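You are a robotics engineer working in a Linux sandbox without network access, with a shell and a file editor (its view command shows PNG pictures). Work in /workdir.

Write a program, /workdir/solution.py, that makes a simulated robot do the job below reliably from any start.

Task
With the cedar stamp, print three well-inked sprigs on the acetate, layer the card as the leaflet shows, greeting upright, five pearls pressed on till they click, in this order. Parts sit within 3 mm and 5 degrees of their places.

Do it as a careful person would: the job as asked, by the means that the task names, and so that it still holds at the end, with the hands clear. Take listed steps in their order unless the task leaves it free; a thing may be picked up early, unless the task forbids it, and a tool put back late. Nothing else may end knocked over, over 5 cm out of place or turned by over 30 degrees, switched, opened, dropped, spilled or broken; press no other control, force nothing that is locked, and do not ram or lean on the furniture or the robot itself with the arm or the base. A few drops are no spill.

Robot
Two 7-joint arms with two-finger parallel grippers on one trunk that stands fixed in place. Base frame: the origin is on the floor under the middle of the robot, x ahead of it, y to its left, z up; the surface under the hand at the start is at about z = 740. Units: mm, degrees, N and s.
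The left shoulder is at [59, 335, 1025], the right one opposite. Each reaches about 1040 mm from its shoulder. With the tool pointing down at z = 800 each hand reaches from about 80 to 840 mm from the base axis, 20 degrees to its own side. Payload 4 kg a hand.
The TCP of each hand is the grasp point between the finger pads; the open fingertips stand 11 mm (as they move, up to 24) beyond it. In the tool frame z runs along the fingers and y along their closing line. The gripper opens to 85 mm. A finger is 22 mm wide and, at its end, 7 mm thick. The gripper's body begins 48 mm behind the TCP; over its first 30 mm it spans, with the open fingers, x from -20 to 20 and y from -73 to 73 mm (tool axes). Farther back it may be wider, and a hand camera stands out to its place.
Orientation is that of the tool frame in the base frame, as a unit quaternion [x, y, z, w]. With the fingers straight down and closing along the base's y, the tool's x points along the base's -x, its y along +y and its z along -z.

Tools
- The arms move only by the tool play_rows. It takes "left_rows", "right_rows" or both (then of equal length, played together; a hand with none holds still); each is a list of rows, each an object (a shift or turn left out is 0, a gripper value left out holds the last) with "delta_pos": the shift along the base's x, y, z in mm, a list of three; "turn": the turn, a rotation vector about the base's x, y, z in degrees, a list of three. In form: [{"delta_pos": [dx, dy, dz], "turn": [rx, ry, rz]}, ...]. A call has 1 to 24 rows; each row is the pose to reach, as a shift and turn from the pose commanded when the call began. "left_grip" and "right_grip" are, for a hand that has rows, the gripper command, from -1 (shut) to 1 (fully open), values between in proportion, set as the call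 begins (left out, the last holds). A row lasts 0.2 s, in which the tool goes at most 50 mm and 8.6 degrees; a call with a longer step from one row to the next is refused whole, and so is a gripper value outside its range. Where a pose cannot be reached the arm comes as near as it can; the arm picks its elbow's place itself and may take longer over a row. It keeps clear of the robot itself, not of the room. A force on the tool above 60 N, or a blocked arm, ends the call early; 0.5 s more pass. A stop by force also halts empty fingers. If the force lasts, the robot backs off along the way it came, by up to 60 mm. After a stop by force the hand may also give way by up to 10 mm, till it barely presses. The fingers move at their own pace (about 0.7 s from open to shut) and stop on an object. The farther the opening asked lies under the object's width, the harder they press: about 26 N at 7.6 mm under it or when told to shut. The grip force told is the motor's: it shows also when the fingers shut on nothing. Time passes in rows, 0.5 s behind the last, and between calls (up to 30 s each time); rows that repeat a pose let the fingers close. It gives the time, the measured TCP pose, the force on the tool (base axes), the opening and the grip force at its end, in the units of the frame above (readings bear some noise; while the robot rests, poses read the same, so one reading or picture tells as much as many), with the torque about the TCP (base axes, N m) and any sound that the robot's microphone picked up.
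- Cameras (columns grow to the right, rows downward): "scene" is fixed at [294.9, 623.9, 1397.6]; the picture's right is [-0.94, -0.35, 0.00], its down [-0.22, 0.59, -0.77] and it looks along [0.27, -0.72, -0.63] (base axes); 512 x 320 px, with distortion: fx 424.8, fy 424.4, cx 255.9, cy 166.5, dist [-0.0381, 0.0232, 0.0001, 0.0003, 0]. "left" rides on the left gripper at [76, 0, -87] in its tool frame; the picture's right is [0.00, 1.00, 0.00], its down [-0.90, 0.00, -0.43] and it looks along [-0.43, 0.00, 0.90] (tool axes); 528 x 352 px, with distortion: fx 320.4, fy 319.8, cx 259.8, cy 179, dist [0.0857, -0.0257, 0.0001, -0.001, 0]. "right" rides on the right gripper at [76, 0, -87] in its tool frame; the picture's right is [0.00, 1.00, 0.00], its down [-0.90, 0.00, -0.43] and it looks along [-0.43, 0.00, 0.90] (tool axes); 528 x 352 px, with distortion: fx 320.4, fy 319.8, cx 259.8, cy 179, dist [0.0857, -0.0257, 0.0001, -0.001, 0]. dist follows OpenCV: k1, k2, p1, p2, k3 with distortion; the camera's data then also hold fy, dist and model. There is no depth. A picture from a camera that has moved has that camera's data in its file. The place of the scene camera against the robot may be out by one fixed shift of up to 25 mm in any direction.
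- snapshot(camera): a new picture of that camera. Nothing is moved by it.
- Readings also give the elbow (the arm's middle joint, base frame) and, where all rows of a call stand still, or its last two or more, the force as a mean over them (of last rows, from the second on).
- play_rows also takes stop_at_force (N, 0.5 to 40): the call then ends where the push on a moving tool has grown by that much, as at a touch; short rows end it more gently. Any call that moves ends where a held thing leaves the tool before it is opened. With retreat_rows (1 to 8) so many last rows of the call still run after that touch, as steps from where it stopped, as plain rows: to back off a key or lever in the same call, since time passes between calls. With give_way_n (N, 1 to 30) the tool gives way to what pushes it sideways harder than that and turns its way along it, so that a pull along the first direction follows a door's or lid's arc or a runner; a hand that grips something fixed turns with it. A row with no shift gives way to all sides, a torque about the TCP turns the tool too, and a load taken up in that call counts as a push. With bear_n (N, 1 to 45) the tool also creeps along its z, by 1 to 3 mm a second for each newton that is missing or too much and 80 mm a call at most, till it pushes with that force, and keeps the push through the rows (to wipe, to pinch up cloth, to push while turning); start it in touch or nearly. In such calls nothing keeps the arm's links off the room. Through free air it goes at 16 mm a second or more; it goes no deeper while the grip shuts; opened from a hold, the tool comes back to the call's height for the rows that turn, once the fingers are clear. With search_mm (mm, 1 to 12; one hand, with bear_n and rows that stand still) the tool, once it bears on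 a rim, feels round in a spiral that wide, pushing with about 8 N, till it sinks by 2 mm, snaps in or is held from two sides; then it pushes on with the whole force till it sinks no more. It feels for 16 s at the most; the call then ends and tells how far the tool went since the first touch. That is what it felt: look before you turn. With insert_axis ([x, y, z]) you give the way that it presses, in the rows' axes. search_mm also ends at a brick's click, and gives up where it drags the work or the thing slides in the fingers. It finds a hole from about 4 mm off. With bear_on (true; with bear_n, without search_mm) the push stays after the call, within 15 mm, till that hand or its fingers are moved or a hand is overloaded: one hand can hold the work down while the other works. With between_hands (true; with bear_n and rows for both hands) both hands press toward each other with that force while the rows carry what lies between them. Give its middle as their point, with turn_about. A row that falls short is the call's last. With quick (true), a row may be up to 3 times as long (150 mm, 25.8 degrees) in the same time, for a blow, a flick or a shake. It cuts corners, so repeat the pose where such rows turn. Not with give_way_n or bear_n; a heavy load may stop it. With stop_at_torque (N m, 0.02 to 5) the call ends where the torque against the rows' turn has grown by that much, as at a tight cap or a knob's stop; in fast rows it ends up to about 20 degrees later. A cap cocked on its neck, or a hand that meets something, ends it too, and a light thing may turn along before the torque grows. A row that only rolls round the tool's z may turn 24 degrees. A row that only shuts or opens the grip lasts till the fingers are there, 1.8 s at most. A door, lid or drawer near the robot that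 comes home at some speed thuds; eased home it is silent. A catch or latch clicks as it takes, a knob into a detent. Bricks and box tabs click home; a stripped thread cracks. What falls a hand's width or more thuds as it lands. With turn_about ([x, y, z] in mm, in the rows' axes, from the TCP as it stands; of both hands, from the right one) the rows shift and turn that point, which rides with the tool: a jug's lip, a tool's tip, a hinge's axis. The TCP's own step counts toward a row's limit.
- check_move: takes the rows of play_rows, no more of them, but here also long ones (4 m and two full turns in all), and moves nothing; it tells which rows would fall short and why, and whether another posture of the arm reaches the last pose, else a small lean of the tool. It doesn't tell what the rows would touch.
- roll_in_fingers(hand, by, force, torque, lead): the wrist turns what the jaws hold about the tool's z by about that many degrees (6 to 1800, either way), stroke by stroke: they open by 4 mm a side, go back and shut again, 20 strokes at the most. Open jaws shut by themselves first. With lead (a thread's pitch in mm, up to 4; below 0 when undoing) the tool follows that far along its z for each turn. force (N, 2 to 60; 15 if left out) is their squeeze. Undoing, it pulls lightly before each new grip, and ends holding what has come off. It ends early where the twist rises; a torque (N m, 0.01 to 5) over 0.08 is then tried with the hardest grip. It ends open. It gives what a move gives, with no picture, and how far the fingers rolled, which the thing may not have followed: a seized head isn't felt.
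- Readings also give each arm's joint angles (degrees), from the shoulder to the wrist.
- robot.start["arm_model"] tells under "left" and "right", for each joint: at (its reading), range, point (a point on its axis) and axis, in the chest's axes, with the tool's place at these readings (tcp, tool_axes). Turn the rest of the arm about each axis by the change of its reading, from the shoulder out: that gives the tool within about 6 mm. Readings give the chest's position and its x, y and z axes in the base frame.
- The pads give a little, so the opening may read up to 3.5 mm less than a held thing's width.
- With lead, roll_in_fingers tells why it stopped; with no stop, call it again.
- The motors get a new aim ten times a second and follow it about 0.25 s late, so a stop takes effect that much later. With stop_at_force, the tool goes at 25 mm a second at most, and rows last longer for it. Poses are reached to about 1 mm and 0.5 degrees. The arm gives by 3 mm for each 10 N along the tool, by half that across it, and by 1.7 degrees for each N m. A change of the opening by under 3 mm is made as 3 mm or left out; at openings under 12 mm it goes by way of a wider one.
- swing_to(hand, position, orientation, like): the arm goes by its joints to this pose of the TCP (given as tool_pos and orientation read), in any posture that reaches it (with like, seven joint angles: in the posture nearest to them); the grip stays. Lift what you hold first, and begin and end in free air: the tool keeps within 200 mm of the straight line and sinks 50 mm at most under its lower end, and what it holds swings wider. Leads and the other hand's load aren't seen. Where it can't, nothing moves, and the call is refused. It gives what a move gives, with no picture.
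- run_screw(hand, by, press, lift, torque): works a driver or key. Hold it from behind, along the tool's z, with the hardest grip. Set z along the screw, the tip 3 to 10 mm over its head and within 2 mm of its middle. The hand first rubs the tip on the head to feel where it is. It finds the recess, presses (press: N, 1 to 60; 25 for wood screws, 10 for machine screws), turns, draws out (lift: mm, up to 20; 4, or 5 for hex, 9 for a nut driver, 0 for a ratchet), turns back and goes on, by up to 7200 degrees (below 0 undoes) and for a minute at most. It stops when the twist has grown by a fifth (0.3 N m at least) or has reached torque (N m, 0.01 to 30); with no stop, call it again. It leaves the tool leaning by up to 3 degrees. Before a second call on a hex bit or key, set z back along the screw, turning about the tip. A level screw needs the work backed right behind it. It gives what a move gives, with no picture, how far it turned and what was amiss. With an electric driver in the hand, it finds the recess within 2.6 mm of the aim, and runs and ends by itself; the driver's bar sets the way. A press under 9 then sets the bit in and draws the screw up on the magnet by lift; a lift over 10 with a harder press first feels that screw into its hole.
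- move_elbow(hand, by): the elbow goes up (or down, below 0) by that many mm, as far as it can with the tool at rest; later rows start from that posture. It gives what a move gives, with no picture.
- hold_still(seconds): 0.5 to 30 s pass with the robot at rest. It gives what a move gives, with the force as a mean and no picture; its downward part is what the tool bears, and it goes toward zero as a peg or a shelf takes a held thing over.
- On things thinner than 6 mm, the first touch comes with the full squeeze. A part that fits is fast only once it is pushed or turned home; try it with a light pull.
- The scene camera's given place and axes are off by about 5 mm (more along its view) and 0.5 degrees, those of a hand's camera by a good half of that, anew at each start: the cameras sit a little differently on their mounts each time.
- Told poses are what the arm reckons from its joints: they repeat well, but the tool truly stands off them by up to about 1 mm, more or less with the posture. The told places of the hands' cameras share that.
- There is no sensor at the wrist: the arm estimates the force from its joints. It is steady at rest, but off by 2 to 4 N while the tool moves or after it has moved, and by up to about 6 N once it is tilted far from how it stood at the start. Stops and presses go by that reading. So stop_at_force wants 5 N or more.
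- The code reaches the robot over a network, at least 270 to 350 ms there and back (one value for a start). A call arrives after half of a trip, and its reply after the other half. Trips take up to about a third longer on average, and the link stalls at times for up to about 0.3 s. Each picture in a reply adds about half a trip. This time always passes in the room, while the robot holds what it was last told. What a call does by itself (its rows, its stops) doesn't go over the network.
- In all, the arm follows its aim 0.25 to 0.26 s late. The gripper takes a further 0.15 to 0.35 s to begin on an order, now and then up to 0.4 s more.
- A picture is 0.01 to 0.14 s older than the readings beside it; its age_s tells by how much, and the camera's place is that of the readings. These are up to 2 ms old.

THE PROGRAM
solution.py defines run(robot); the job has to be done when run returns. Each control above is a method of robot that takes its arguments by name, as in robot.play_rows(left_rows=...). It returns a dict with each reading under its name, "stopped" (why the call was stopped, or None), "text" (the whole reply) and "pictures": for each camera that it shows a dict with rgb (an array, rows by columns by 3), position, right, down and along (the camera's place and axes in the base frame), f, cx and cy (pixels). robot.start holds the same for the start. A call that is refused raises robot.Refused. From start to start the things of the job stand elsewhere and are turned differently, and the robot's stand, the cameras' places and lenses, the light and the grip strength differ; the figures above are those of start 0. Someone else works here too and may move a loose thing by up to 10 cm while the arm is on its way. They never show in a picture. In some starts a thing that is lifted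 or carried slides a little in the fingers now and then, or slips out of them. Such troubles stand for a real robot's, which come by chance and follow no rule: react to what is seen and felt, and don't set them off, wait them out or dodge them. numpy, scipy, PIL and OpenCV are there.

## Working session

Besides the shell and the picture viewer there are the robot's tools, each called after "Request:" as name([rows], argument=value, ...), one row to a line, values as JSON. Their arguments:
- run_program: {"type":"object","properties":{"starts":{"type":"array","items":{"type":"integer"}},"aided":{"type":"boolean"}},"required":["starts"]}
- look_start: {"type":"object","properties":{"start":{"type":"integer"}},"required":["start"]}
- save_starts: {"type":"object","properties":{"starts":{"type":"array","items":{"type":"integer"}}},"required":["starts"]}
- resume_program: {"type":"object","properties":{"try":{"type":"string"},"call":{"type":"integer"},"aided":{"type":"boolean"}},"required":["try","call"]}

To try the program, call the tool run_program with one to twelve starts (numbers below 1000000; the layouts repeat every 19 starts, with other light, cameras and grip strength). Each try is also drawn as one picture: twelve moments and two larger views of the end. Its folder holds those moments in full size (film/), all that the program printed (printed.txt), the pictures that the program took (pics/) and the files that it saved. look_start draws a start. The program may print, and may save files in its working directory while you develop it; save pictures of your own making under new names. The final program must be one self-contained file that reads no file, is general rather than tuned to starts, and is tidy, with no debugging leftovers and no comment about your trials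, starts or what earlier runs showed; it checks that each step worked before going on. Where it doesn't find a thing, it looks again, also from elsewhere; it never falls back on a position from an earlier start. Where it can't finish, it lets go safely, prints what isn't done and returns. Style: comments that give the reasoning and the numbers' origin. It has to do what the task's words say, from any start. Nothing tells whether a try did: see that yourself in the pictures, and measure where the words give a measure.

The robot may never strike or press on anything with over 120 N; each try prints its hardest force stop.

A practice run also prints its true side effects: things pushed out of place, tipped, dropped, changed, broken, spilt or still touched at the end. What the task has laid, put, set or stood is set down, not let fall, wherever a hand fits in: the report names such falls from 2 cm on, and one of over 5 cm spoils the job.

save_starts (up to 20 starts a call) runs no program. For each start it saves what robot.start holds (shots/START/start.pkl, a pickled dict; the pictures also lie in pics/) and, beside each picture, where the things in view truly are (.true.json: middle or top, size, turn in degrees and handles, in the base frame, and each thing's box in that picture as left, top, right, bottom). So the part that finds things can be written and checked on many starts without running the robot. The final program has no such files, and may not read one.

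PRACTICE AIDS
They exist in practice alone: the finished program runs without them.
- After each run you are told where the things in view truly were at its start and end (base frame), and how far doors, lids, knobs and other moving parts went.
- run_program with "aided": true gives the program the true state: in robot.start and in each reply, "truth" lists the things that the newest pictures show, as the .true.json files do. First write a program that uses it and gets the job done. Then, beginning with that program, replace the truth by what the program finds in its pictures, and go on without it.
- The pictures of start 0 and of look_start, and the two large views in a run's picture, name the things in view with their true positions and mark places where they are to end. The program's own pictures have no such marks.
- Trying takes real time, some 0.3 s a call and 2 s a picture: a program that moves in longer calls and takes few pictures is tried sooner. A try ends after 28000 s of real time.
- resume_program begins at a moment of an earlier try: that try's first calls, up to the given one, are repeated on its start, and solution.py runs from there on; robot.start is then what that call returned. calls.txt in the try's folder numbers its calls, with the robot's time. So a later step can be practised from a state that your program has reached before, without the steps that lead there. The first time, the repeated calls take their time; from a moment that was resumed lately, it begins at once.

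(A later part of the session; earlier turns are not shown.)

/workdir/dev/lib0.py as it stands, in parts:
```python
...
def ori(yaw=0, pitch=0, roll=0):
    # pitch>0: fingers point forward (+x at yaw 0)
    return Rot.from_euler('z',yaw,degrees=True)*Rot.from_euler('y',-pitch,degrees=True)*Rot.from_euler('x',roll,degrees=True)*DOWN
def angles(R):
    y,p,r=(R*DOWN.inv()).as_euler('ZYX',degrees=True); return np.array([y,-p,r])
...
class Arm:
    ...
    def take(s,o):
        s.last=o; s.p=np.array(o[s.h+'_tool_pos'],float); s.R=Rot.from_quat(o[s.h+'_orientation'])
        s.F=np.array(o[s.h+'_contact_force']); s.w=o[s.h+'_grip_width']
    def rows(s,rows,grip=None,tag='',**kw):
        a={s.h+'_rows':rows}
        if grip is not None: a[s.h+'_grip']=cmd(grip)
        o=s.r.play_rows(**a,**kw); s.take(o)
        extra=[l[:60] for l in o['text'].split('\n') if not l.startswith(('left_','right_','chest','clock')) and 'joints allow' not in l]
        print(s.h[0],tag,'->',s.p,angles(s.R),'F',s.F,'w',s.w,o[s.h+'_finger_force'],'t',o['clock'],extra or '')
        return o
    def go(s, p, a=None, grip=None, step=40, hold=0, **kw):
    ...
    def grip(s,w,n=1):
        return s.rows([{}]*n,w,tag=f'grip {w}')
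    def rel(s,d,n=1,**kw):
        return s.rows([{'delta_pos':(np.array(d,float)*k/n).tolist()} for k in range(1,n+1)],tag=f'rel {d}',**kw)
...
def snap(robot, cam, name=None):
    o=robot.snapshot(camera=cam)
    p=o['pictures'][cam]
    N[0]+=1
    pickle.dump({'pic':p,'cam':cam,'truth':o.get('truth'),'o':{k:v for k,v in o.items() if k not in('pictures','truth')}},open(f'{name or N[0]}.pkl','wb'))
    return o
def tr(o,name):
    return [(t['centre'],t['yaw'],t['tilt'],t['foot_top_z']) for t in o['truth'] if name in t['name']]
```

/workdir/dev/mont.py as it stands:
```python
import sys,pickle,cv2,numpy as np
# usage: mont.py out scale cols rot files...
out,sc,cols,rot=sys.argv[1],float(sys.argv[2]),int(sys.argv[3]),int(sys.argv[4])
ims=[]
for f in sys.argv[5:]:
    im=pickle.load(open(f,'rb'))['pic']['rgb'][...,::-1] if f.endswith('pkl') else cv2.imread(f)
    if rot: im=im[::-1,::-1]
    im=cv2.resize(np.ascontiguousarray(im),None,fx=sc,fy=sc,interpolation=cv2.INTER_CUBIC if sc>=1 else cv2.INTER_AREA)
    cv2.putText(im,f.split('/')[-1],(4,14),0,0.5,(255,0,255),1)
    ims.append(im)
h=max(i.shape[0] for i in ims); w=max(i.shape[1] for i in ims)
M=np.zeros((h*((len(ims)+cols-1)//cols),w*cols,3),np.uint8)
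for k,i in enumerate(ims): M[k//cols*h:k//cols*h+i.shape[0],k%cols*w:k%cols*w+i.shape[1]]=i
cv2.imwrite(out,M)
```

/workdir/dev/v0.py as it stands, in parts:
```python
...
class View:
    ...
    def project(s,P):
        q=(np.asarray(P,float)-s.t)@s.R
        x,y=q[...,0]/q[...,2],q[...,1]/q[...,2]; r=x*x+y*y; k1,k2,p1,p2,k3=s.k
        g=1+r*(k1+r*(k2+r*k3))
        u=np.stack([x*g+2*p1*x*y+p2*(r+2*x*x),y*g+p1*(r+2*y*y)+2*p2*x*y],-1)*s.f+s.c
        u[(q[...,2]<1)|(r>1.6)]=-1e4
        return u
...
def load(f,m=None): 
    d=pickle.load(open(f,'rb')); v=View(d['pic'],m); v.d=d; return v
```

View /workdir/pics/a.png

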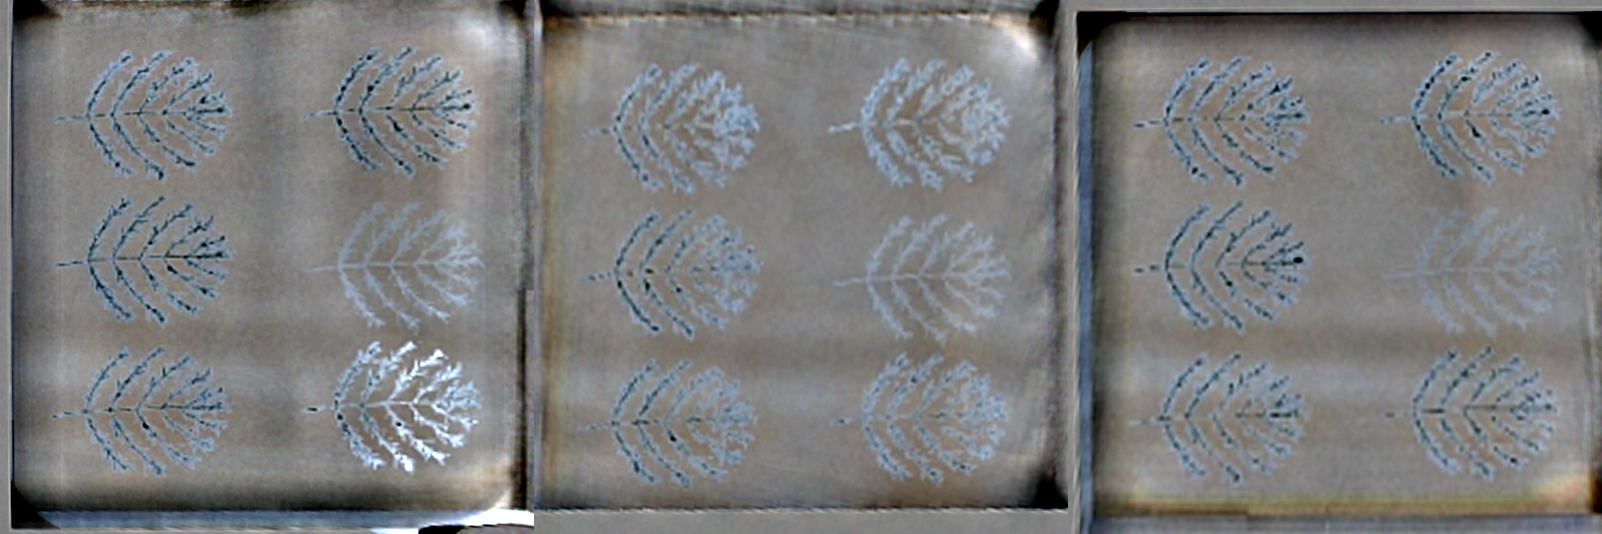

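```bash
cd /workdir; cat dev/lib0.py > solution.py; cat >> solution.py <<'E'
def tip(w): return np.interp(w,[0,20,30,42.5,60,85.3],[23.9,24,23.5,22.2,18.7,10.8])
def settle(A,p,n=3):
    for k in range(n):
        if np.linalg.norm(A.p-p)<0.5: break
        A.go(p)
def move(robot,A,name,src,dst,w,ztip,zbot,zto,a):
    x,y=src
    A.go([x,y,850],a,grip=w+16); snap(robot,A.h,name+'_pre')
    z=ztip+tip(w)
    A.go([x,y,z+15]); A.go([x,y,z],hold=1); settle(A,[x,y,z],2); A.grip(0)
    off=A.p-[x,y,zbot]; off[0]=0
    A.rel([0,0,50],3); o=snap(robot,A.h,name+'_held'); print(tr(o,name))
    p=np.r_[dst,787]+off
    A.go(p+[0,0,10]); A.go(p,hold=1); settle(A,p); o=snap(robot,A.h,name+'_hover'); print(tr(o,name))
    A.rel([0,0,zto-787-4],20,stop_at_force=6); o=snap(robot,A.h,name+'_down'); print('bottom at',A.p[2]-off[2],tr(o,name))
    A.grip(w+12); A.rel([0,0,60],3);  o=snap(robot,A.h,name+'_done'); print('DONE',tr(o,name),tr(o,'music'))
def run(robot):
    L=Arm(robot,'left'); R=Arm(robot,'right'); by=-90
    L.go([450,420,1000],[20])
    move(robot,R,'green spacer',[738,by-200],[672.5,by],30,754.5,755,750,[-90,0,0])
    move(robot,R,'red ribbon',[660,by-200],[573.5,by],42,754.5,755,750,[-90,0,0])
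    R.go([450,-420,950],[-90])
    move(robot,L,'acetate',[540-57.5,by+200],[620-57.5,by],20,748.5,746,755,[90,0,0])
    L.go([450,420,950],[90])
    move(robot,R,'gold',[540-57.5,by-200],[620-57.5,by],20,754,755,764,[-90,0,0])
    move(robot,R,'holly',[742,by],[676,by],23,754,755,768,[-90,0,0])
    move(robot,R,'greeting',[495,by],[564,by],23,754,755,768,[-90,0,0])
    R.go([620,by,850],[-90],grip=85); snap(robot,'right','all')
    R.go([450,-420,950],[-90])
E
```

```text
(no output)
```

Request:
run_program(starts=[0], aided=true)

```text
start 0: the program ran to its end; ended at 157 s after 116 calls; force stops 0; side effects: none; picture: runs/008_start0/film.png
truly, at the start (base frame, mm): cedar stamp middle [670.0, 165.0, 758.0], turned -90.0 degrees; framed acetate window middle [540.0, 110.0, 750.0], turned -90.0 degrees; red ribbon band middle [660.0, -290.0, 757.0], turned -90.0 degrees; green spacer band middle [738.0, -290.0, 757.0], turned -90.0 degrees; gold card frame middle [540.0, -290.0, 757.0], turned -90.0 degrees; cream greeting band middle [495.0, -90.0, 757.0], turned -90.0 degrees; white holly band middle [742.0, -90.0, 761.0], turned -90.0 degrees; large red pearl middle [740.0, 40.0, 754.0], turned -90.0 degrees; large red pearl middle [675.0, 40.0, 754.0], turned -90.0 degrees; large red pearl middle [740.0, 98.0, 754.0], turned -90.0 degrees; large red pearl middle [675.0, 98.0, 754.0], turned -90.0 degrees; large red pearl middle [720.0, 294.0, 748.0], turned 62.0 degrees; music paper card back middle [620.0, -90.0, 764.0], turned -90.0 degrees; card project board middle [620.0, -90.0, 755.0], turned -90.0 degrees; green ink pad middle [565.0, 290.0, 748.0], turned -90.0 degrees
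truly, at the end (base frame, mm): framed acetate window middle [620.0, -90.0, 760.0], turned -90.0 degrees; red ribbon band middle [574.0, -90.0, 753.0], turned -90.0 degrees; green spacer band middle [673.0, -90.0, 753.0], turned -90.0 degrees; gold card frame middle [621.0, -90.0, 767.0], turned -90.0 degrees; cream greeting band middle [565.0, -90.0, 771.0], turned -90.0 degrees; white holly band middle [677.0, -91.0, 780.0], turned -91.0 degrees; large red pearl middle [740.0, 40.0, 754.0], turned -90.0 degrees; large red pearl middle [675.0, 40.0, 754.0], turned -90.0 degrees; large red pearl middle [720.0, 294.0, 748.0], turned 62.0 degrees; red napkin middle [564.0, -545.0, 757.0], its own corners [[629.0, -448.0, 745.0], [587.0, -514.0, 740.0], [487.0, -640.0, 741.0], [609.0, -533.0, 778.0]], 28% lying open; green ink pad middle [565.0, 290.0, 748.0], turned -90.0 degrees; folded cream t-shirt middle [773.0, -543.0, 771.0], turned -89.0 degrees; folded cream t-shirt middle [766.0, -538.0, 750.0], turned -91.0 degrees; music paper card back middle [620.0, -90.0, 764.0], turned -90.0 degrees; card project board middle [620.0, -90.0, 755.0], turned -90.0 degrees
]
bottom at 786.8 [([677.0, -90.0, 793.0], -90.0, 0, [787.0, 799.0])]
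r grip 35 -> [676.5 -89.2 809.9] [-90.16  -0.08  -0.08] F [-1.3 -0.2  0.3] w 35.7 0.0 t 127.4 
r rel [0, 0, 60] -> [675.9 -89.  869.5] [-90.16  -0.08  -0.08] F [-0.3  0.5 -0.1] w 35.7 0.0 t 128.9 
DONE [([676.0, -90.0, 793.0], -90.0, 0, [787.0, 799.0])] [([620.0, -90.0, 764.0], -90.0, 0, [746.0, 782.0])]
r go [495. -90. 850.] [-90.   0.   0.] -> [496.3 -89.5 850. ] [-90.16  -0.08  -0.08] F [-0.2 -0.3  0.8] w 39.4 0.0 t 131.9 
r go [495.   -90.   792.85] [-90.   0.   0.] -> [494.6 -90.  792.2] [-89.68  -0.16   0.  ] F [-1.2 -0.4  1.5] w 39.4 0.0 t 133.8 
r go [495.   -90.   777.85] [-90.   0.   0.] -> [495.4 -89.8 778.6] [-90.16  -0.16  -0.  ] F [-1.7 -0.8  2. ] w 39.4 0.1 t 135.1 
r go [495.   -90.   777.85] [-90.   0.   0.] -> [495.3 -90.  777.7] [-90.16   0.32   0.32] F [-1.3 -0.4  1.8] w 39.4 0.0 t 136.1 
r grip 0 -> [494.7 -90.3 777.5] [-90.16   0.32   0.32] F [-1.5  0.1  1.5] w 22.8 26.1 t 137.6 
r rel [0, 0, 50] -> [495.1 -90.1 828.2] [-90.16   0.32   0.16] F [-0.7  0.1 -1.8] w 22.8 25.2 t 139.0 
[([495.0, -90.0, 807.0], -90.0, 0, [805.0, 809.0])]
r go [564.  -90.3 819.5] [-90.   0.   0.] -> [562.9 -90.2 819. ] [-90.16   0.    -0.16] F [-1.9 -0.2  0. ] w 22.8 25.5 t 141.5 
r go [564.  -90.3 809.5] [-90.   0.   0.] -> [563.4 -90.4 810.1] [-89.59  -0.16   0.32] F [-1.2  0.2  3.7] w 22.8 25.3 t 142.9 
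r go [564.  -90.3 809.5] [-90.   0.   0.] -> [564.5 -89.6 809.9] [-90.16   0.    -0.16] F [-2.  -0.1  3.2] w 22.8 25.9 t 143.9 
r go [564.  -90.3 809.5] [-90.   0.   0.] -> [564.  -90.4 809.7] [-90.16   0.    -0.16] F [-1.6  1.5  3.1] w 22.8 25.8 t 144.9 
[([564.0, -90.0, 789.0], -90.0, 1, [787.0, 792.0])]
r rel [0, 0, -23] -> [563.7 -91.4 809.7] [-90.16   0.    -0.16] F [-0.3  0.9  2.2] w 22.8 26.0 t 147.3 ['stopped in row 5 (right hand): the force on the tool changed']
bottom at 787.2 [([564.0, -91.0, 789.0], -90.0, 1, [787.0, 792.0])]
r grip 35 -> [564.  -90.8 809.6] [-90.16   0.    -0.16] F [-0.2  1.5  1.2] w 35.4 0.1 t 149.3 
r rel [0, 0, 60] -> [563.4 -91.1 869.7] [-90.16   0.    -0.16] F [-0.2  0.5 -0.1] w 34.7 0.1 t 150.9 
DONE [([565.0, -90.0, 771.0], -90.0, 0, [769.0, 773.0])] [([620.0, -90.0, 764.0], -90.0, 0, [746.0, 782.0])]
r go [620. -90. 850.] [-90.   0.   0.] -> [620.9 -90.2 849.4] [-89.84  -0.    -0.16] F [-1.6  1.4  0.2] w 85.3 0.2 t 153.3 
r go [ 450. -420.  950.] [-90.   0.   0.] -> [ 450.5 -419.3  949.7] [-89.84   0.     0.32] F [-1.9  0.5  0.6] w 85.3 0.0 t 157.3
```

```bash
cd /workdir; grep -E "^\[|bottom|DONE|grip 0|rel \[0, 0, -" runs/008_start0/printed.txt | cut -c1-130; python3 dev/mont.py pics/a.png 1 3 1 runs/008_start0/{"green spacer_hover","green spacer_down","red ribbon_hover",acetate_hover,acetate_down,gold_hover,holly_hover,holly_down,holly_done,greeting_hover,greeting_down,all}.pkl
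```

```text
r grip 0 -> [ 738.1 -290.3  777.7] [-89.84  -0.24  -0.24] F [-0.5 -1.   1.2] w 29.9 25.7 t 11.5 
[([738.0, -291.0, 807.0], -90.0, 0, [804.0, 810.0])]
[([673.0, -90.0, 789.0], -90.0, 1, [787.0, 792.0])]
r rel [0, 0, -41] -> [673.  -90.1 774.4] [-90.32  -0.08   0.24] F [-0.3  0.6  2.5] w 29.9 25.4 t 22.1 ['stopped in row 20 (right h
bottom at 751.6999999999999 [([673.0, -90.0, 754.0], -90.0, 1, [751.0, 757.0])]
DONE [([673.0, -90.0, 753.0], -90.0, 0, [751.0, 756.0])] [([620.0, -90.0, 764.0], -90.0, 0, [746.0, 782.0])]
r grip 0 -> [ 660.8 -290.2  777.2] [-89.59   0.08  -0.24] F [-1.  -0.8  1.3] w 42.2 25.4 t 35.5 
[([661.0, -290.0, 808.0], -89.0, 0, [805.0, 810.0])]
[([573.0, -90.0, 789.0], -90.0, 0, [786.0, 792.0])]
r rel [0, 0, -41] -> [573.6 -90.  773.2] [-90.16   0.    -0.32] F [-1.1  0.4  3.1] w 42.2 25.8 t 49.2 ['stopped in row 20 (right h
bottom at 751.0 [([574.0, -90.0, 754.0], -90.0, 0, [751.0, 756.0])]
DONE [([574.0, -90.0, 753.0], -90.0, 0, [751.0, 756.0])] [([620.0, -90.0, 764.0], -90.0, 0, [746.0, 782.0])]
l grip 0 -> [483.4 109.4 772.6] [90.    0.16  0.16] F [ 0.4 -0.5  1.3] w 20.4 25.9 t 66.1 
[([539.0, 110.0, 801.0], -90.0, 0, [796.0, 805.0])]
[([618.0, -91.0, 791.0], -90.0, 0, [786.0, 796.0])]
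l rel [0, 0, -36] -> [562.3 -90.8 800.7] [90.16  0.24 -0.24] F [ 0.8 -0.3 -0.1] w 20.4 25.8 t 77.9 ['stopped in row 11 (left hand)
bottom at 774.1 [([619.0, -91.0, 779.0], -90.0, 0, [774.0, 784.0])]
DONE [([619.0, -91.0, 778.0], -90.0, 0, [774.0, 783.0])] [([620.0, -90.0, 764.0], -90.0, 0, [746.0, 782.0])]
r grip 0 -> [ 482.8 -290.   778.2] [-90.16  -0.32   0.32] F [-1.3  0.4  1.2] w 20.4 25.8 t 93.4 
[([540.0, -291.0, 807.0], -90.0, 0, [805.0, 809.0])]
[([619.0, -90.0, 789.0], -90.0, 0, [786.0, 792.0])]
r rel [0, 0, -27] -> [562.  -90.  806.5] [-89.68  -0.     0.  ] F [-1.5  0.1  1.4] w 20.4 26.1 t 104.6 ['stopped in row 6 (right h
bottom at 783.3 [([620.0, -90.0, 785.0], -90.0, 0, [783.0, 787.0])]
DONE [([620.0, -90.0, 785.0], -90.0, 0, [783.0, 787.0])] [([620.0, -90.0, 764.0], -90.0, 0, [746.0, 782.0])]
r grip 0 -> [742.  -89.2 778.2] [-90.08  -0.24  -0.08] F [-0.7  0.3  0.1] w 21.8 25.5 t 118.0 
[([742.0, -91.0, 811.0], -90.0, 0, [805.0, 817.0])]
[([676.0, -91.0, 793.0], -90.0, 0, [787.0, 799.0])]
r rel [0, 0, -23] -> [676.9 -89.1 810. ] [-90.16  -0.08  -0.08] F [-2.2 -0.1  1.2] w 21.8 26.1 t 125.5 ['stopped in row 6 (right h
bottom at 786.8 [([677.0, -90.0, 793.0], -90.0, 0, [787.0, 799.0])]
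DONE [([676.0, -90.0, 793.0], -90.0, 0, [787.0, 799.0])] [([620.0, -90.0, 764.0], -90.0, 0, [746.0, 782.0])]
r grip 0 -> [494.7 -90.3 777.5] [-90.16   0.32   0.32] F [-1.5  0.1  1.5] w 22.8 26.1 t 137.6 
[([495.0, -90.0, 807.0], -90.0, 0, [805.0, 809.0])]
[([564.0, -90.0, 789.0], -90.0, 1, [787.0, 792.0])]
r rel [0, 0, -23] -> [563.7 -91.4 809.7] [-90.16   0.    -0.16] F [-0.3  0.9  2.2] w 22.8 26.0 t 147.3 ['stopped in row 5 (right h
bottom at 787.2 [([564.0, -91.0, 789.0], -90.0, 1, [787.0, 792.0])]
DONE [([565.0, -90.0, 771.0], -90.0, 0, [769.0, 773.0])] [([620.0, -90.0, 764.0], -90.0, 0, [746.0, 782.0])]
```

View /workdir/pics/a.png

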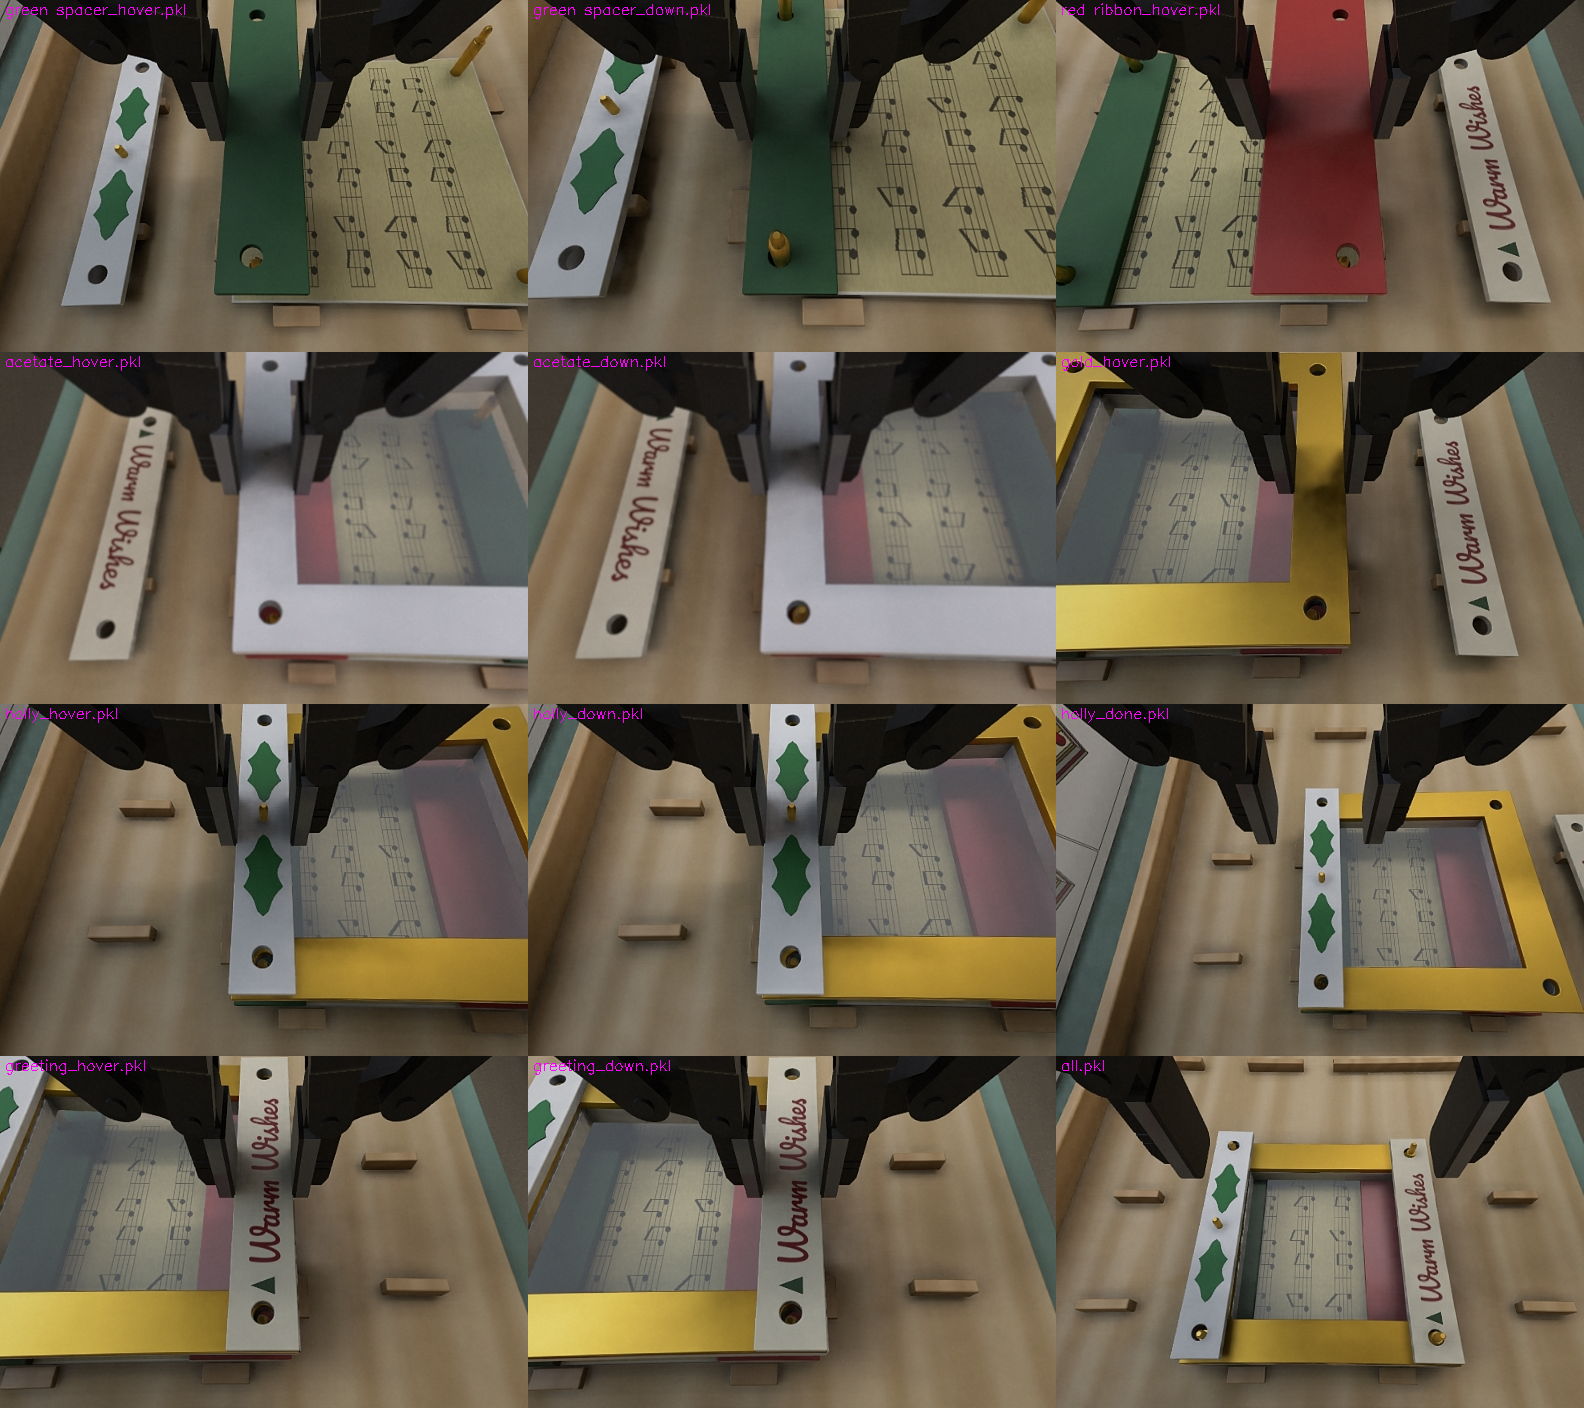

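```bash
cd /workdir; cat dev/lib0.py > solution.py; cat >> solution.py <<'E'
def settle(A,p,n=3):
    for k in range(n):
        if np.linalg.norm(A.p-p)<0.5: break
        A.go(p)
def pearl(robot,A,name,src,dst,a):
    x,y=src
    A.go([x,y,830],a,grip=34); snap(robot,A.h,name+'_pre')
    z=749+24
    A.go([x,y,z+15]); A.go([x,y,z],hold=1); settle(A,[x,y,z],2); A.grip(0)
    off=A.p-[x,y,746]; off[1]=0
    A.rel([0,0,50],3); o=snap(robot,A.h,name+'_held'); print(tr(o,'pearl'))
    p=np.r_[dst,785]+off
    A.go(p+[0,0,10]); A.go(p,hold=1); settle(A,p); o=snap(robot,A.h,name+'_hover'); print(tr(o,'pearl'))
    A.rel([0,0,-16],16,stop_at_force=5); o=snap(robot,A.h,name+'_down'); print('bottom at',A.p[2]-off[2],tr(o,'pearl'))
    for f in (6,10,14,18):
        o=A.rows([{}]*8,tag=f'bear {f}',bear_n=f); print('bottom at',A.p[2]-off[2], [k for k in o if not k.startswith(('left','right'))])
    o=snap(robot,A.h,name+'_in'); print(tr(o,'pearl'))
    A.rel([0,0,4],2)
    A.grip(30); A.rel([0,0,40],3);  o=snap(robot,A.h,name+'_done'); print('DONE',tr(o,'pearl'),tr(o,'music'))
def run(robot):
    L=Arm(robot,'left'); R=Arm(robot,'right'); by=-90
    L.go([600,100,900],[0])
    pearl(robot,L,'a',[675,by+130],[564,by+56],[0,0,0])
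    pearl(robot,L,'b',[675,by+188],[566,by-56],[0,0,0])
    L.go([450,420,950],[90])
E
```

```text
(no output)
```

Request:
resume_program(try="008_start0", call=116, aided=true)

```text
start 0: the program ran to its end; ended at 240 s after 52 calls; force stops 0; side effects: none; picture: runs/009_start0/film.png
truly, at the start (base frame, mm): cedar stamp middle [670.0, 165.0, 758.0], turned -90.0 degrees; framed acetate window middle [540.0, 110.0, 750.0], turned -90.0 degrees; red ribbon band middle [660.0, -290.0, 757.0], turned -90.0 degrees; green spacer band middle [738.0, -290.0, 757.0], turned -90.0 degrees; gold card frame middle [540.0, -290.0, 757.0], turned -90.0 degrees; cream greeting band middle [495.0, -90.0, 757.0], turned -90.0 degrees; white holly band middle [742.0, -90.0, 761.0], turned -90.0 degrees; large red pearl middle [740.0, 40.0, 754.0], turned -90.0 degrees; large red pearl middle [675.0, 40.0, 754.0], turned -90.0 degrees; large red pearl middle [740.0, 98.0, 754.0], turned -90.0 degrees; large red pearl middle [675.0, 98.0, 754.0], turned -90.0 degrees; large red pearl middle [720.0, 294.0, 748.0], turned 62.0 degrees; music paper card back middle [620.0, -90.0, 764.0], turned -90.0 degrees; card project board middle [620.0, -90.0, 755.0], turned -90.0 degrees; green ink pad middle [565.0, 290.0, 748.0], turned -90.0 degrees
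truly, at the end (base frame, mm): framed acetate window middle [620.0, -91.0, 760.0], turned -90.0 degrees; red ribbon band middle [574.0, -91.0, 753.0], turned -90.0 degrees; green spacer band middle [674.0, -91.0, 753.0], turned -90.0 degrees; gold card frame middle [621.0, -91.0, 767.0], turned -90.0 degrees; cream greeting band middle [565.0, -92.0, 771.0], turned -90.0 degrees; white holly band middle [677.0, -92.0, 780.0], turned -91.0 degrees; large red pearl middle [565.0, -35.0, 782.0], turned -90.0 degrees; large red pearl middle [607.0, -157.0, 777.0], turned -89.0 degrees; large red pearl middle [720.0, 294.0, 748.0], turned 62.0 degrees; red napkin middle [564.0, -545.0, 757.0], its own corners [[629.0, -448.0, 745.0], [587.0, -514.0, 740.0], [487.0, -640.0, 741.0], [609.0, -533.0, 778.0]], 28% lying open; green ink pad middle [565.0, 290.0, 748.0], turned -90.0 degrees; folded cream t-shirt middle [773.0, -543.0, 771.0], turned -89.0 degrees; folded cream t-shirt middle [766.0, -538.0, 750.0], turned -91.0 degrees; music paper card back middle [621.0, -91.0, 764.0], turned -90.0 degrees; card project board middle [620.0, -90.0, 755.0], turned -90.0 degrees
 0.11  0.11 -0.11] F [0.5 0.1 0.9] w 16.0 25.6 t 216.0 
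[([740.0, 40.0, 754.0], -90.0, 0, [746.0, 762.0]), ([565.0, -35.0, 782.0], -90.0, 0, [774.0, 790.0]), ([740.0, 98.0, 754.0], -90.0, 0, [746.0, 762.0]), ([566.0, -147.0, 794.0], -90.0, 1, [786.0, 802.0]), ([720.0, 294.0, 748.0], 62.0, 0, [740.0, 756.0])]
l rel [0, 0, -16] -> [ 566.4 -146.5  807.8] [ 0.    0.11 -0.11] F [ 1.3 -0.1  3.6] w 16.0 25.8 t 219.1 ['stopped in row 9 (left hand): the force on the tool changed ']
bottom at 781.4 [([740.0, 40.0, 754.0], -90.0, 0, [746.0, 762.0]), ([565.0, -35.0, 782.0], -90.0, 0, [774.0, 790.0]), ([740.0, 98.0, 754.0], -90.0, 0, [746.0, 762.0]), ([567.0, -146.0, 790.0], -90.0, 1, [782.0, 798.0]), ([720.0, 294.0, 748.0], 62.0, 0, [740.0, 756.0])]
l bear 6 -> [ 566.4 -146.8  807.6] [ 0.    0.23 -0.11] F [1.  0.2 5.8] w 16.0 26.2 t 222.1 
bottom at 781.2 ['stopped', 'text', 'clock', 'chest position', 'chest axes', 'truth', 'pictures']
l bear 10 -> [ 566.4 -147.1  807.5] [ 0.    0.23 -0.34] F [0.5 0.5 9.4] w 16.0 25.7 t 224.5 
bottom at 781.1 ['stopped', 'text', 'clock', 'chest position', 'chest axes', 'truth', 'pictures']
l bear 14 -> [ 567.4 -148.   807.3] [ 0.12  0.46 -0.46] F [ 0.2  0.6 13.5] w 16.0 25.7 t 226.9 
bottom at 780.9 ['stopped', 'text', 'clock', 'chest position', 'chest axes', 'truth', 'pictures']
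l bear 18 -> [ 568.6 -148.6  806.3] [ 0.12  0.69 -0.69] F [ 1.2 -0.2 17.5] w 16.0 26.4 t 229.4 
bottom at 779.9 ['stopped', 'text', 'clock', 'chest position', 'chest axes', 'truth', 'pictures']
[([740.0, 40.0, 754.0], -90.0, 0, [746.0, 762.0]), ([565.0, -35.0, 782.0], -90.0, 0, [774.0, 790.0]), ([740.0, 98.0, 754.0], -90.0, 0, [746.0, 762.0]), ([569.0, -149.0, 789.0], -90.0, 5, [780.0, 797.0]), ([720.0, 294.0, 748.0], 62.0, 0, [740.0, 756.0])]
l rel [0, 0, 4] -> [ 568.9 -148.4  806.2] [ 0.12  0.69 -0.57] F [ 2.5 -0.8 12.5] w 16.0 26.1 t 231.1 
l grip 30 -> [ 568.7 -148.2  806.7] [ 0.12  0.69 -0.46] F [ 1.  -0.5  1.3] w 29.9 0.1 t 233.4 
l rel [0, 0, 40] -> [ 566.  -146.3  837.5] [ 0.11 -0.   -0.34] F [ 1.3 -0.3 -0.2] w 29.9 0.0 t 235.0 
DONE [([740.0, 40.0, 754.0], -90.0, 0, [746.0, 762.0]), ([565.0, -35.0, 782.0], -90.0, 0, [774.0, 790.0]), ([740.0, 98.0, 754.0], -90.0, 0, [746.0, 762.0]), ([607.0, -157.0, 777.0], -89.0, 89, [767.0, 786.0]), ([720.0, 294.0, 748.0], 62.0, 0, [740.0, 756.0])] [([621.0, -91.0, 764.0], -90.0, 0, [746.0, 782.0])]
l go [450. 420. 950.] [90.  0.  0.] -> [449.2 420.5 950.4] [89.6  -0.24  0.08] F [ 1.  -0.7 -0.2] w 29.9 0.0 t 239.5
```

```bash
cd /workdir; head -32 runs/009_start0/printed.txt | grep -vE "^l go" | sed 's/(\[740.0, [0-9.]*, 754.0\], -90.0, 0, \[746.0, 762.0\]), //g' | cut -c1-170; python3 dev/mont.py pics/a.png 1 3 1 runs/009_start0/{a_pre,a_hover,a_down,a_done,b_down,b_done}.pkl
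```

```text
l grip 0 -> [674.6  39.8 772.4] [ 0.34 -0.23  0.34] F [-0.1 -0.4  0.5] w 16.0 25.9 t 167.8 
l rel [0, 0, 50] -> [673.7  39.3 822.4] [ 0.34 -0.23  0.34] F [ 1.5 -0.4 -0.1] w 16.0 26.2 t 169.3 
[([675.0, 40.0, 805.0], -90.0, 1, [797.0, 813.0]), ([675.0, 98.0, 754.0], -90.0, 0, [746.0, 762.0]), ([720.0, 294.0, 748.0], 62.0, 0, [740.0, 756.0])]
[([564.0, -34.0, 794.0], -90.0, 2, [786.0, 802.0]), ([675.0, 98.0, 754.0], -90.0, 0, [746.0, 762.0]), ([720.0, 294.0, 748.0], 62.0, 0, [740.0, 756.0])]
l rel [0, 0, -16] -> [564.2 -34.5 801.1] [-0.   -0.11 -0.23] F [0.8 1.6 0. ] w 16.0 25.8 t 180.8 ['stopped in row 16 (left hand): the force on the tool changed']
bottom at 774.7 [([565.0, -34.0, 783.0], -90.0, 1, [775.0, 791.0]), ([675.0, 98.0, 754.0], -90.0, 0, [746.0, 762.0]), ([720.0, 294.0, 748.0], 62.0, 0, [740.0, 756.0])]
l bear 6 -> [564.3 -34.6 800.8] [ 0.    0.11 -0.34] F [0.8 1.8 4.4] w 16.0 25.8 t 183.8 
bottom at 774.4 ['stopped', 'text', 'clock', 'chest position', 'chest axes', 'truth', 'pictures']
l bear 10 -> [564.3 -34.5 799.7] [ 0.   -0.   -0.23] F [-2.3  3.   9.2] w 16.0 25.8 t 186.3 ['heard: snap']
bottom at 773.3000000000001 ['stopped', 'text', 'clock', 'chest position', 'chest axes', 'heard', 'truth', 'pictures']
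l bear 14 -> [564.3 -34.9 799.5] [ 0.    0.11 -0.34] F [-2.9  2.8 13.5] w 16.0 26.0 t 188.8 
bottom at 773.1 ['stopped', 'text', 'clock', 'chest position', 'chest axes', 'truth', 'pictures']
l bear 18 -> [564.5 -35.2 799.2] [ 0.    0.23 -0.34] F [-4.4  4.  18. ] w 16.0 25.5 t 191.2 
bottom at 772.8000000000001 ['stopped', 'text', 'clock', 'chest position', 'chest axes', 'truth', 'pictures']
[([565.0, -35.0, 782.0], -90.0, 0, [774.0, 790.0]), ([675.0, 98.0, 754.0], -90.0, 0, [746.0, 762.0]), ([720.0, 294.0, 748.0], 62.0, 0, [740.0, 756.0])]
l rel [0, 0, 4] -> [564.6 -35.3 799.2] [ 0.    0.11 -0.34] F [-2.5  2.6 12.1] w 16.0 25.0 t 192.9 
l grip 30 -> [564.4 -35.3 799.3] [ 0.    0.11 -0.34] F [ 0.3  0.3 -1.3] w 29.9 0.2 t 194.8 
l rel [0, 0, 40] -> [563.2 -35.  829.8] [ 0.    0.11 -0.34] F [ 0.8  0.2 -0.7] w 29.9 0.1 t 197.0 
DONE [([565.0, -35.0, 782.0], -90.0, 0, [774.0, 790.0]), ([675.0, 98.0, 754.0], -90.0, 0, [746.0, 762.0]), ([720.0, 294.0, 748.0], 62.0, 0, [740.0, 756.0])] [([621.0, -91
```

View /workdir/pics/a.png

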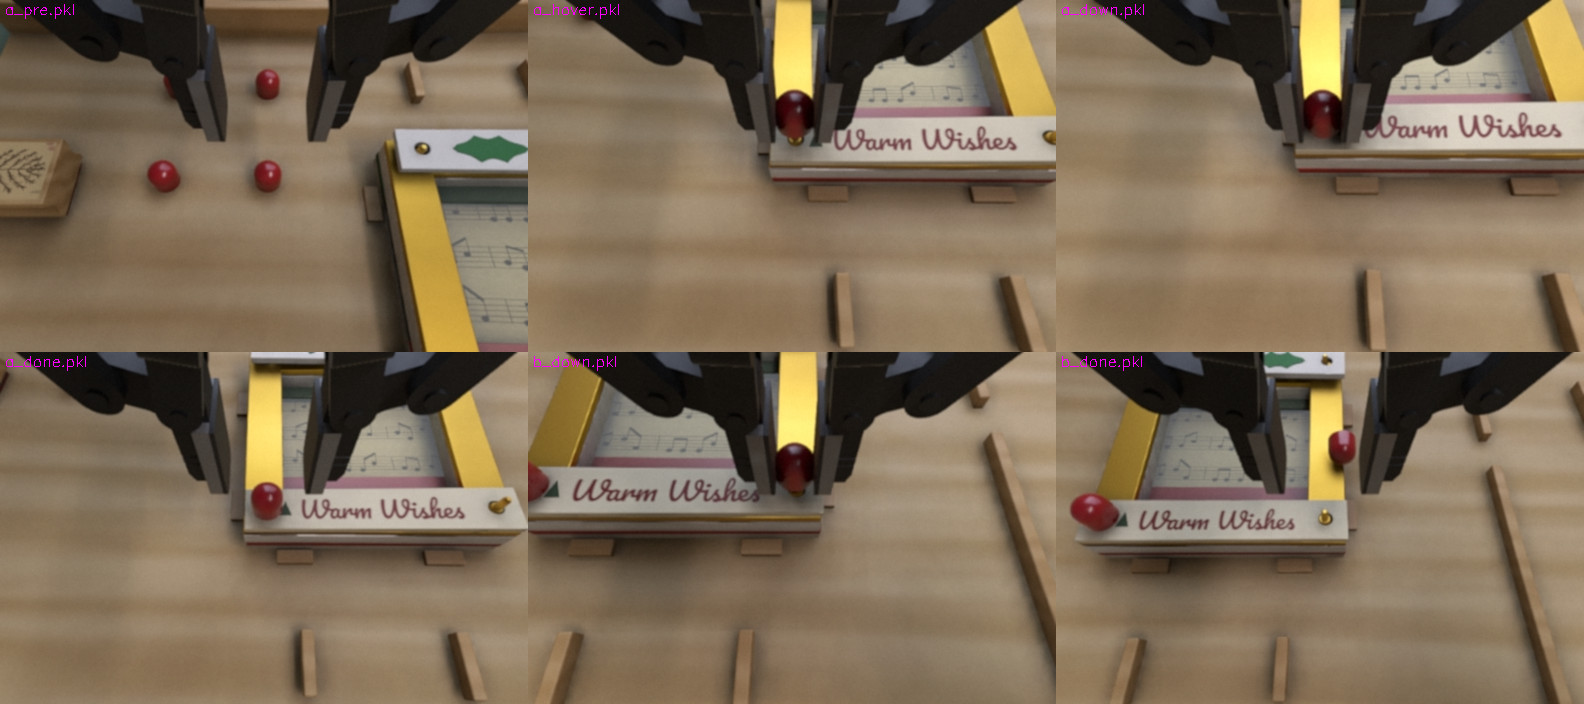

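```bash
cd /workdir; cat > dev/col.py <<'E'
import sys; sys.path.insert(0,'dev')
from v0 import *
import json
pts={'wood':[(-140,-110,746),(-100,100,746),(20,-110,746),(-10,90,746),(-155,0,746),(20,300,746),(-100,290,746),(90,-110,746)],
'card':[(58,0,751),(-55,0,751),(-55,20,751)],'gold':[(-137,-200,759),(-23,-200,759),(-80,-257,759),(-80,-143,759)],'red':[(40,-200,760),(40,-170,760),(40,-230,760)],
'green':[(118,-200,760),(118,-160,760)],'white':[(-137,200,755),(-23,200,755),(-80,143,755),(-80,257,755)],'cream':[(-125,-46,759),(-133,30,759),(-118,-45,759)],
'film':[(-80,200,747),(-60,180,747)],'pearl':[(55,130,756),(55,188,756),(120,188,756)],'pad':[(-55,380,755)],'table':[(-130,380,740),(30,440,740),(-120,-330,740)],'stamp':[(62,268,770),(38,268,770)]}
S={k:[] for k in pts}
for s in range(19):
    d=pickle.load(open(f'shots/{s}/start.pkl','rb'))
    b=[t for t in json.load(open(f'shots/{s}/pics/000_scene.true.json'))['things'] if 'board' in t['name']][0]['centre']
    line=f"{s} {d['left_joint angles']} {d['right_joint angles']}"
    for c in ('left','right'):
        v=View(d['pictures'][c]); im=cv2.blur(v.img,(3,3))
        def col(k):
            u=v.project(np.array(pts[k])+[b[0],b[1],0]); u=np.round(u).astype(int)
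            ok=(u[:,0]>2)&(u[:,0]<525)&(u[:,1]>2)&(u[:,1]<350)&~((u[:,1]>222)&(abs(u[:,0]-262)>100))
            return im[u[ok,1],u[ok,0]]
        w=np.median(col('wood'),0); line+=f' {w.round()}'
        for k in pts: S[k]+=list(np.log((col(k)+4)/(w+4)))
    print(line)
for k,a in S.items():
    a=np.array(a); f=np.c_[a.mean(1),a[:,0]-a[:,1],a[:,1]-a[:,2]]
    print(k,len(a),'L',np.percentile(f[:,0],[2,50,98]),'R-G',np.percentile(f[:,1],[2,50,98]),'G-B',np.percentile(f[:,2],[2,50,98]))
E
python3 dev/col.py
```

```text
0 [-13.5, 19.1, -33.7, 81.4, 10.6, 82.5, 159.9] [-11.8, 29.9, -47.8, 79.0, 22.0, 80.7, 144.2] [139. 122.  98.] [142. 127. 103.]
1 [-5.9, 20.1, -24.7, 86.2, 8.6, 75.5, 160.5] [-0.5, 31.7, -35.4, 79.7, 18.5, 74.3, 144.3] [149. 135. 113.] [144. 132. 109.]
2 [40.2, 22.4, 64.8, 93.3, -20.8, 77.6, -152.5] [14.0, 21.2, -25.2, 75.2, 8.9, 85.6, 141.6] [134. 123. 102.] [138. 125. 105.]
3 [36.1, 27.6, 72.4, 89.0, -26.4, 82.8, -142.2] [9.7, 32.7, -27.0, 70.1, 14.2, 80.4, 144.6] [178. 154. 124.] [180. 158. 126.]
4 [-24.8, 21.6, -49.4, 82.5, 16.3, 83.4, 155.5] [-1.5, 32.8, -40.3, 75.7, 20.9, 78.8, 141.9] [150. 140. 122.] [187. 160. 131.]
5 [20.0, 22.2, 40.5, 93.2, -15.1, 70.2, -156.4] [6.9, 35.3, -34.4, 70.9, 19.3, 79.3, 140.2] [181. 163. 136.] [158. 139. 111.]
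6 [-7.1, 17.8, -24.5, 81.0, 7.4, 82.7, 162.8] [22.1, 23.3, -16.2, 78.2, 6.4, 79.4, 141.7] [147. 129. 110.] [232. 179. 138.]
7 [-27.8, 28.8, -59.5, 88.7, 25.3, 77.1, 145.7] [-23.7, 32.9, -58.5, 90.4, 28.8, 73.1, 140.7] [169. 153. 126.] [163. 145. 117.]
8 [-38.3, 43.4, -78.0, 87.8, 42.6, 83.3, 138.4] [2.8, 21.8, -37.6, 82.6, 13.3, 80.1, 139.3] [163. 150. 127.] [164. 152. 129.]
9 [-9.1, 23.8, -34.3, 83.2, 13.5, 77.1, 153.9] [-10.6, 16.8, -45.5, 85.0, 12.0, 83.2, 144.9] [135. 124. 101.] [184. 162. 132.]
10 [-31.6, 29.1, -60.7, 76.8, 25.1, 88.1, 153.4] [-12.5, 29.5, -48.4, 78.8, 21.9, 81.3, 144.6] [161. 147. 122.] [190. 167. 139.]
11 [-49.7, 38.3, -91.0, 93.1, 38.4, 88.1, 137.0] [2.0, 22.7, -38.8, 85.2, 14.4, 77.1, 138.1] [144. 133. 111.] [148. 132. 108.]
12 [35.6, 28.1, 66.8, 82.8, -25.7, 85.8, -149.5] [13.3, 20.8, -24.6, 78.7, 8.6, 82.2, 142.4] [163. 144. 119.] [198. 176. 146.]
13 [-13.0, 17.9, -31.4, 80.5, 9.3, 84.1, 161.9] [5.1, 34.9, -33.6, 75.9, 19.2, 74.7, 141.1] [142. 135. 120.] [153. 139. 118.]
14 [-41.5, 30.8, -74.4, 91.5, 30.1, 80.7, 144.1] [20.7, 24.5, -19.7, 77.9, 8.2, 79.0, 139.7] [160. 145. 122.] [191. 170. 142.]
15 [-28.3, 38.8, -56.8, 81.1, 32.5, 77.5, 150.4] [3.0, 34.0, -38.7, 70.1, 20.5, 82.5, 140.7] [148. 138. 119.] [145. 134. 118.]
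16 [-17.5, 29.5, -51.0, 84.7, 23.2, 76.8, 144.8] [-10.6, 17.0, -45.8, 85.1, 12.2, 82.9, 144.6] [150. 136. 120.] [161. 151. 134.]
17 [-32.8, 36.8, -72.1, 80.5, 34.8, 87.2, 142.8] [-8.3, 17.9, -44.9, 83.8, 12.6, 83.5, 143.4] [149. 134. 117.] [177. 159. 134.]
18 [119.2, -44.5, 78.7, 91.1, 43.9, 97.1, 141.9] [43.2, 17.7, -1.0, 80.2, 0.3, 82.1, 135.8] [174. 155. 130.] [157. 142. 123.]
wood 193 L [-0.18 -0.    0.16] R-G [-0.04 -0.    0.04] G-B [-0.07 -0.    0.07]
card 74 L [0.02 0.08 0.18] R-G [-0.08 -0.07 -0.05] G-B [0.02 0.05 0.09]
gold 76 L [-0.07  0.07  0.23] R-G [-0.19  0.05  0.09] G-B [0.52 0.64 0.71]
red 51 L [-0.27 -0.21 -0.14] R-G [0.43 0.51 0.61] G-B [-0.3  -0.27 -0.24]
green 36 L [-0.59 -0.55 -0.49] R-G [-0.52 -0.48 -0.46] G-B [0.02 0.05 0.07]
white 115 L [0.17 0.28 0.35] R-G [-0.14 -0.12 -0.1 ] G-B [-0.25 -0.23 -0.2 ]
cream 68 L [-0.06  0.27  0.38] R-G [-0.19 -0.09  0.01] G-B [-0.15 -0.13 -0.09]
film 64 L [-0.1   0.04  0.16] R-G [-0.06 -0.04 -0.01] G-B [-0.12 -0.09 -0.05]
pearl 34 L [-1.36 -0.57 -0.01] R-G [0.   0.66 1.08] G-B [-0.31 -0.22 -0.01]
pad 19 L [-1.09 -0.86 -0.71] R-G [-0.28 -0.27 -0.23] G-B [-0.12 -0.08 -0.02]
table 53 L [-0.39 -0.21  0.04] R-G [-0.31 -0.3  -0.28] G-B [-0.18 -0.15 -0.11]
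stamp 38 L [-0.15  0.13  0.23] R-G [-0.04 -0.01  0.04] G-B [-0.08 -0.05  0.03]
```

```bash
cd /workdir; cat dev/lib0.py > solution.py; cat >> solution.py <<'E'
def run(robot):
    L=Arm(robot,'left'); R=Arm(robot,'right')
    by=[t for t in robot.start['truth'] if 'board' in t['name']][0]['centre'][1]
    for A,s in ((L,1),(R,-1)):
        o=robot.swing_to(hand=A.h,position=[480,s*330,1020],orientation=ori(s*90).as_quat().tolist(),like=[0,20,0,85,0,75,90])
        A.take(o); A.a=np.array([s*90.,0,0]); print(o['clock'],o[A.h+'_joint angles'],o[A.h+'_elbow'],A.p)
    for A,s in ((L,1),(R,-1)):
        n=A.h[0]
        A.go([620,s*200,980],[s*90]); snap(robot,A.h,n+'ov0')
        A.go([640,s*150,980],[s*180,-10]); snap(robot,A.h,n+'ov1')
        for k,yaw in enumerate((270,180,90,0)):
            o=A.go([610,by+s*10,850],[s*yaw],hold=1); snap(robot,A.h,n+f'card{k}'); print(o[A.h+'_joint angles'])
        A.go([620,by+s*105,800],[s*90],grip=0,hold=3); snap(robot,A.h,n+'shut')
        A.go([620,by+s*105,775]); A.rel([0,0,-10],12,stop_at_force=5); snap(robot,A.h,n+'touch'); A.rel([0,0,60],3)
        for k,yaw in enumerate((90,180,270)):
            A.go([540,by+s*200,850],[s*yaw],hold=1,grip=85); snap(robot,A.h,n+f'frame{k}')
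        if s==-1:
            rng=np.random.default_rng(0)
            for mode in ('plain','dither','dither2'):
                c=np.zeros(3); res=[]
                for k in range(10):
                    t=rng.uniform(-4,4,3); d=t-c; c=t
                    rows=[{'delta_pos':d.tolist()}]*2
                    if mode!='plain':
                        amp=[1.2,-1.0,0.8,-0.6,0.45,-0.3,0.15,0] if mode=='dither' else np.repeat([1.0,-0.75,0.5,-0.35,0.2,0],2)
                        rows=[{'delta_pos':(d+a*np.array([1,1,0.5])).tolist(),'turn':[0,0,a*0.5]} for a in amp]
                    o=robot.play_rows(right_rows=rows); A.take(o); res.append(np.r_[A.p-t,angles(A.R)])
                o=robot.play_rows(right_rows=[{'delta_pos':(-c).tolist()}]); A.take(o)
                print('STD',mode,np.std(res,0))
        o=A.go([450,s*400,1000],[s*90]); print(o[A.h+'_joint angles'])
E
```

```text
(no output)
```

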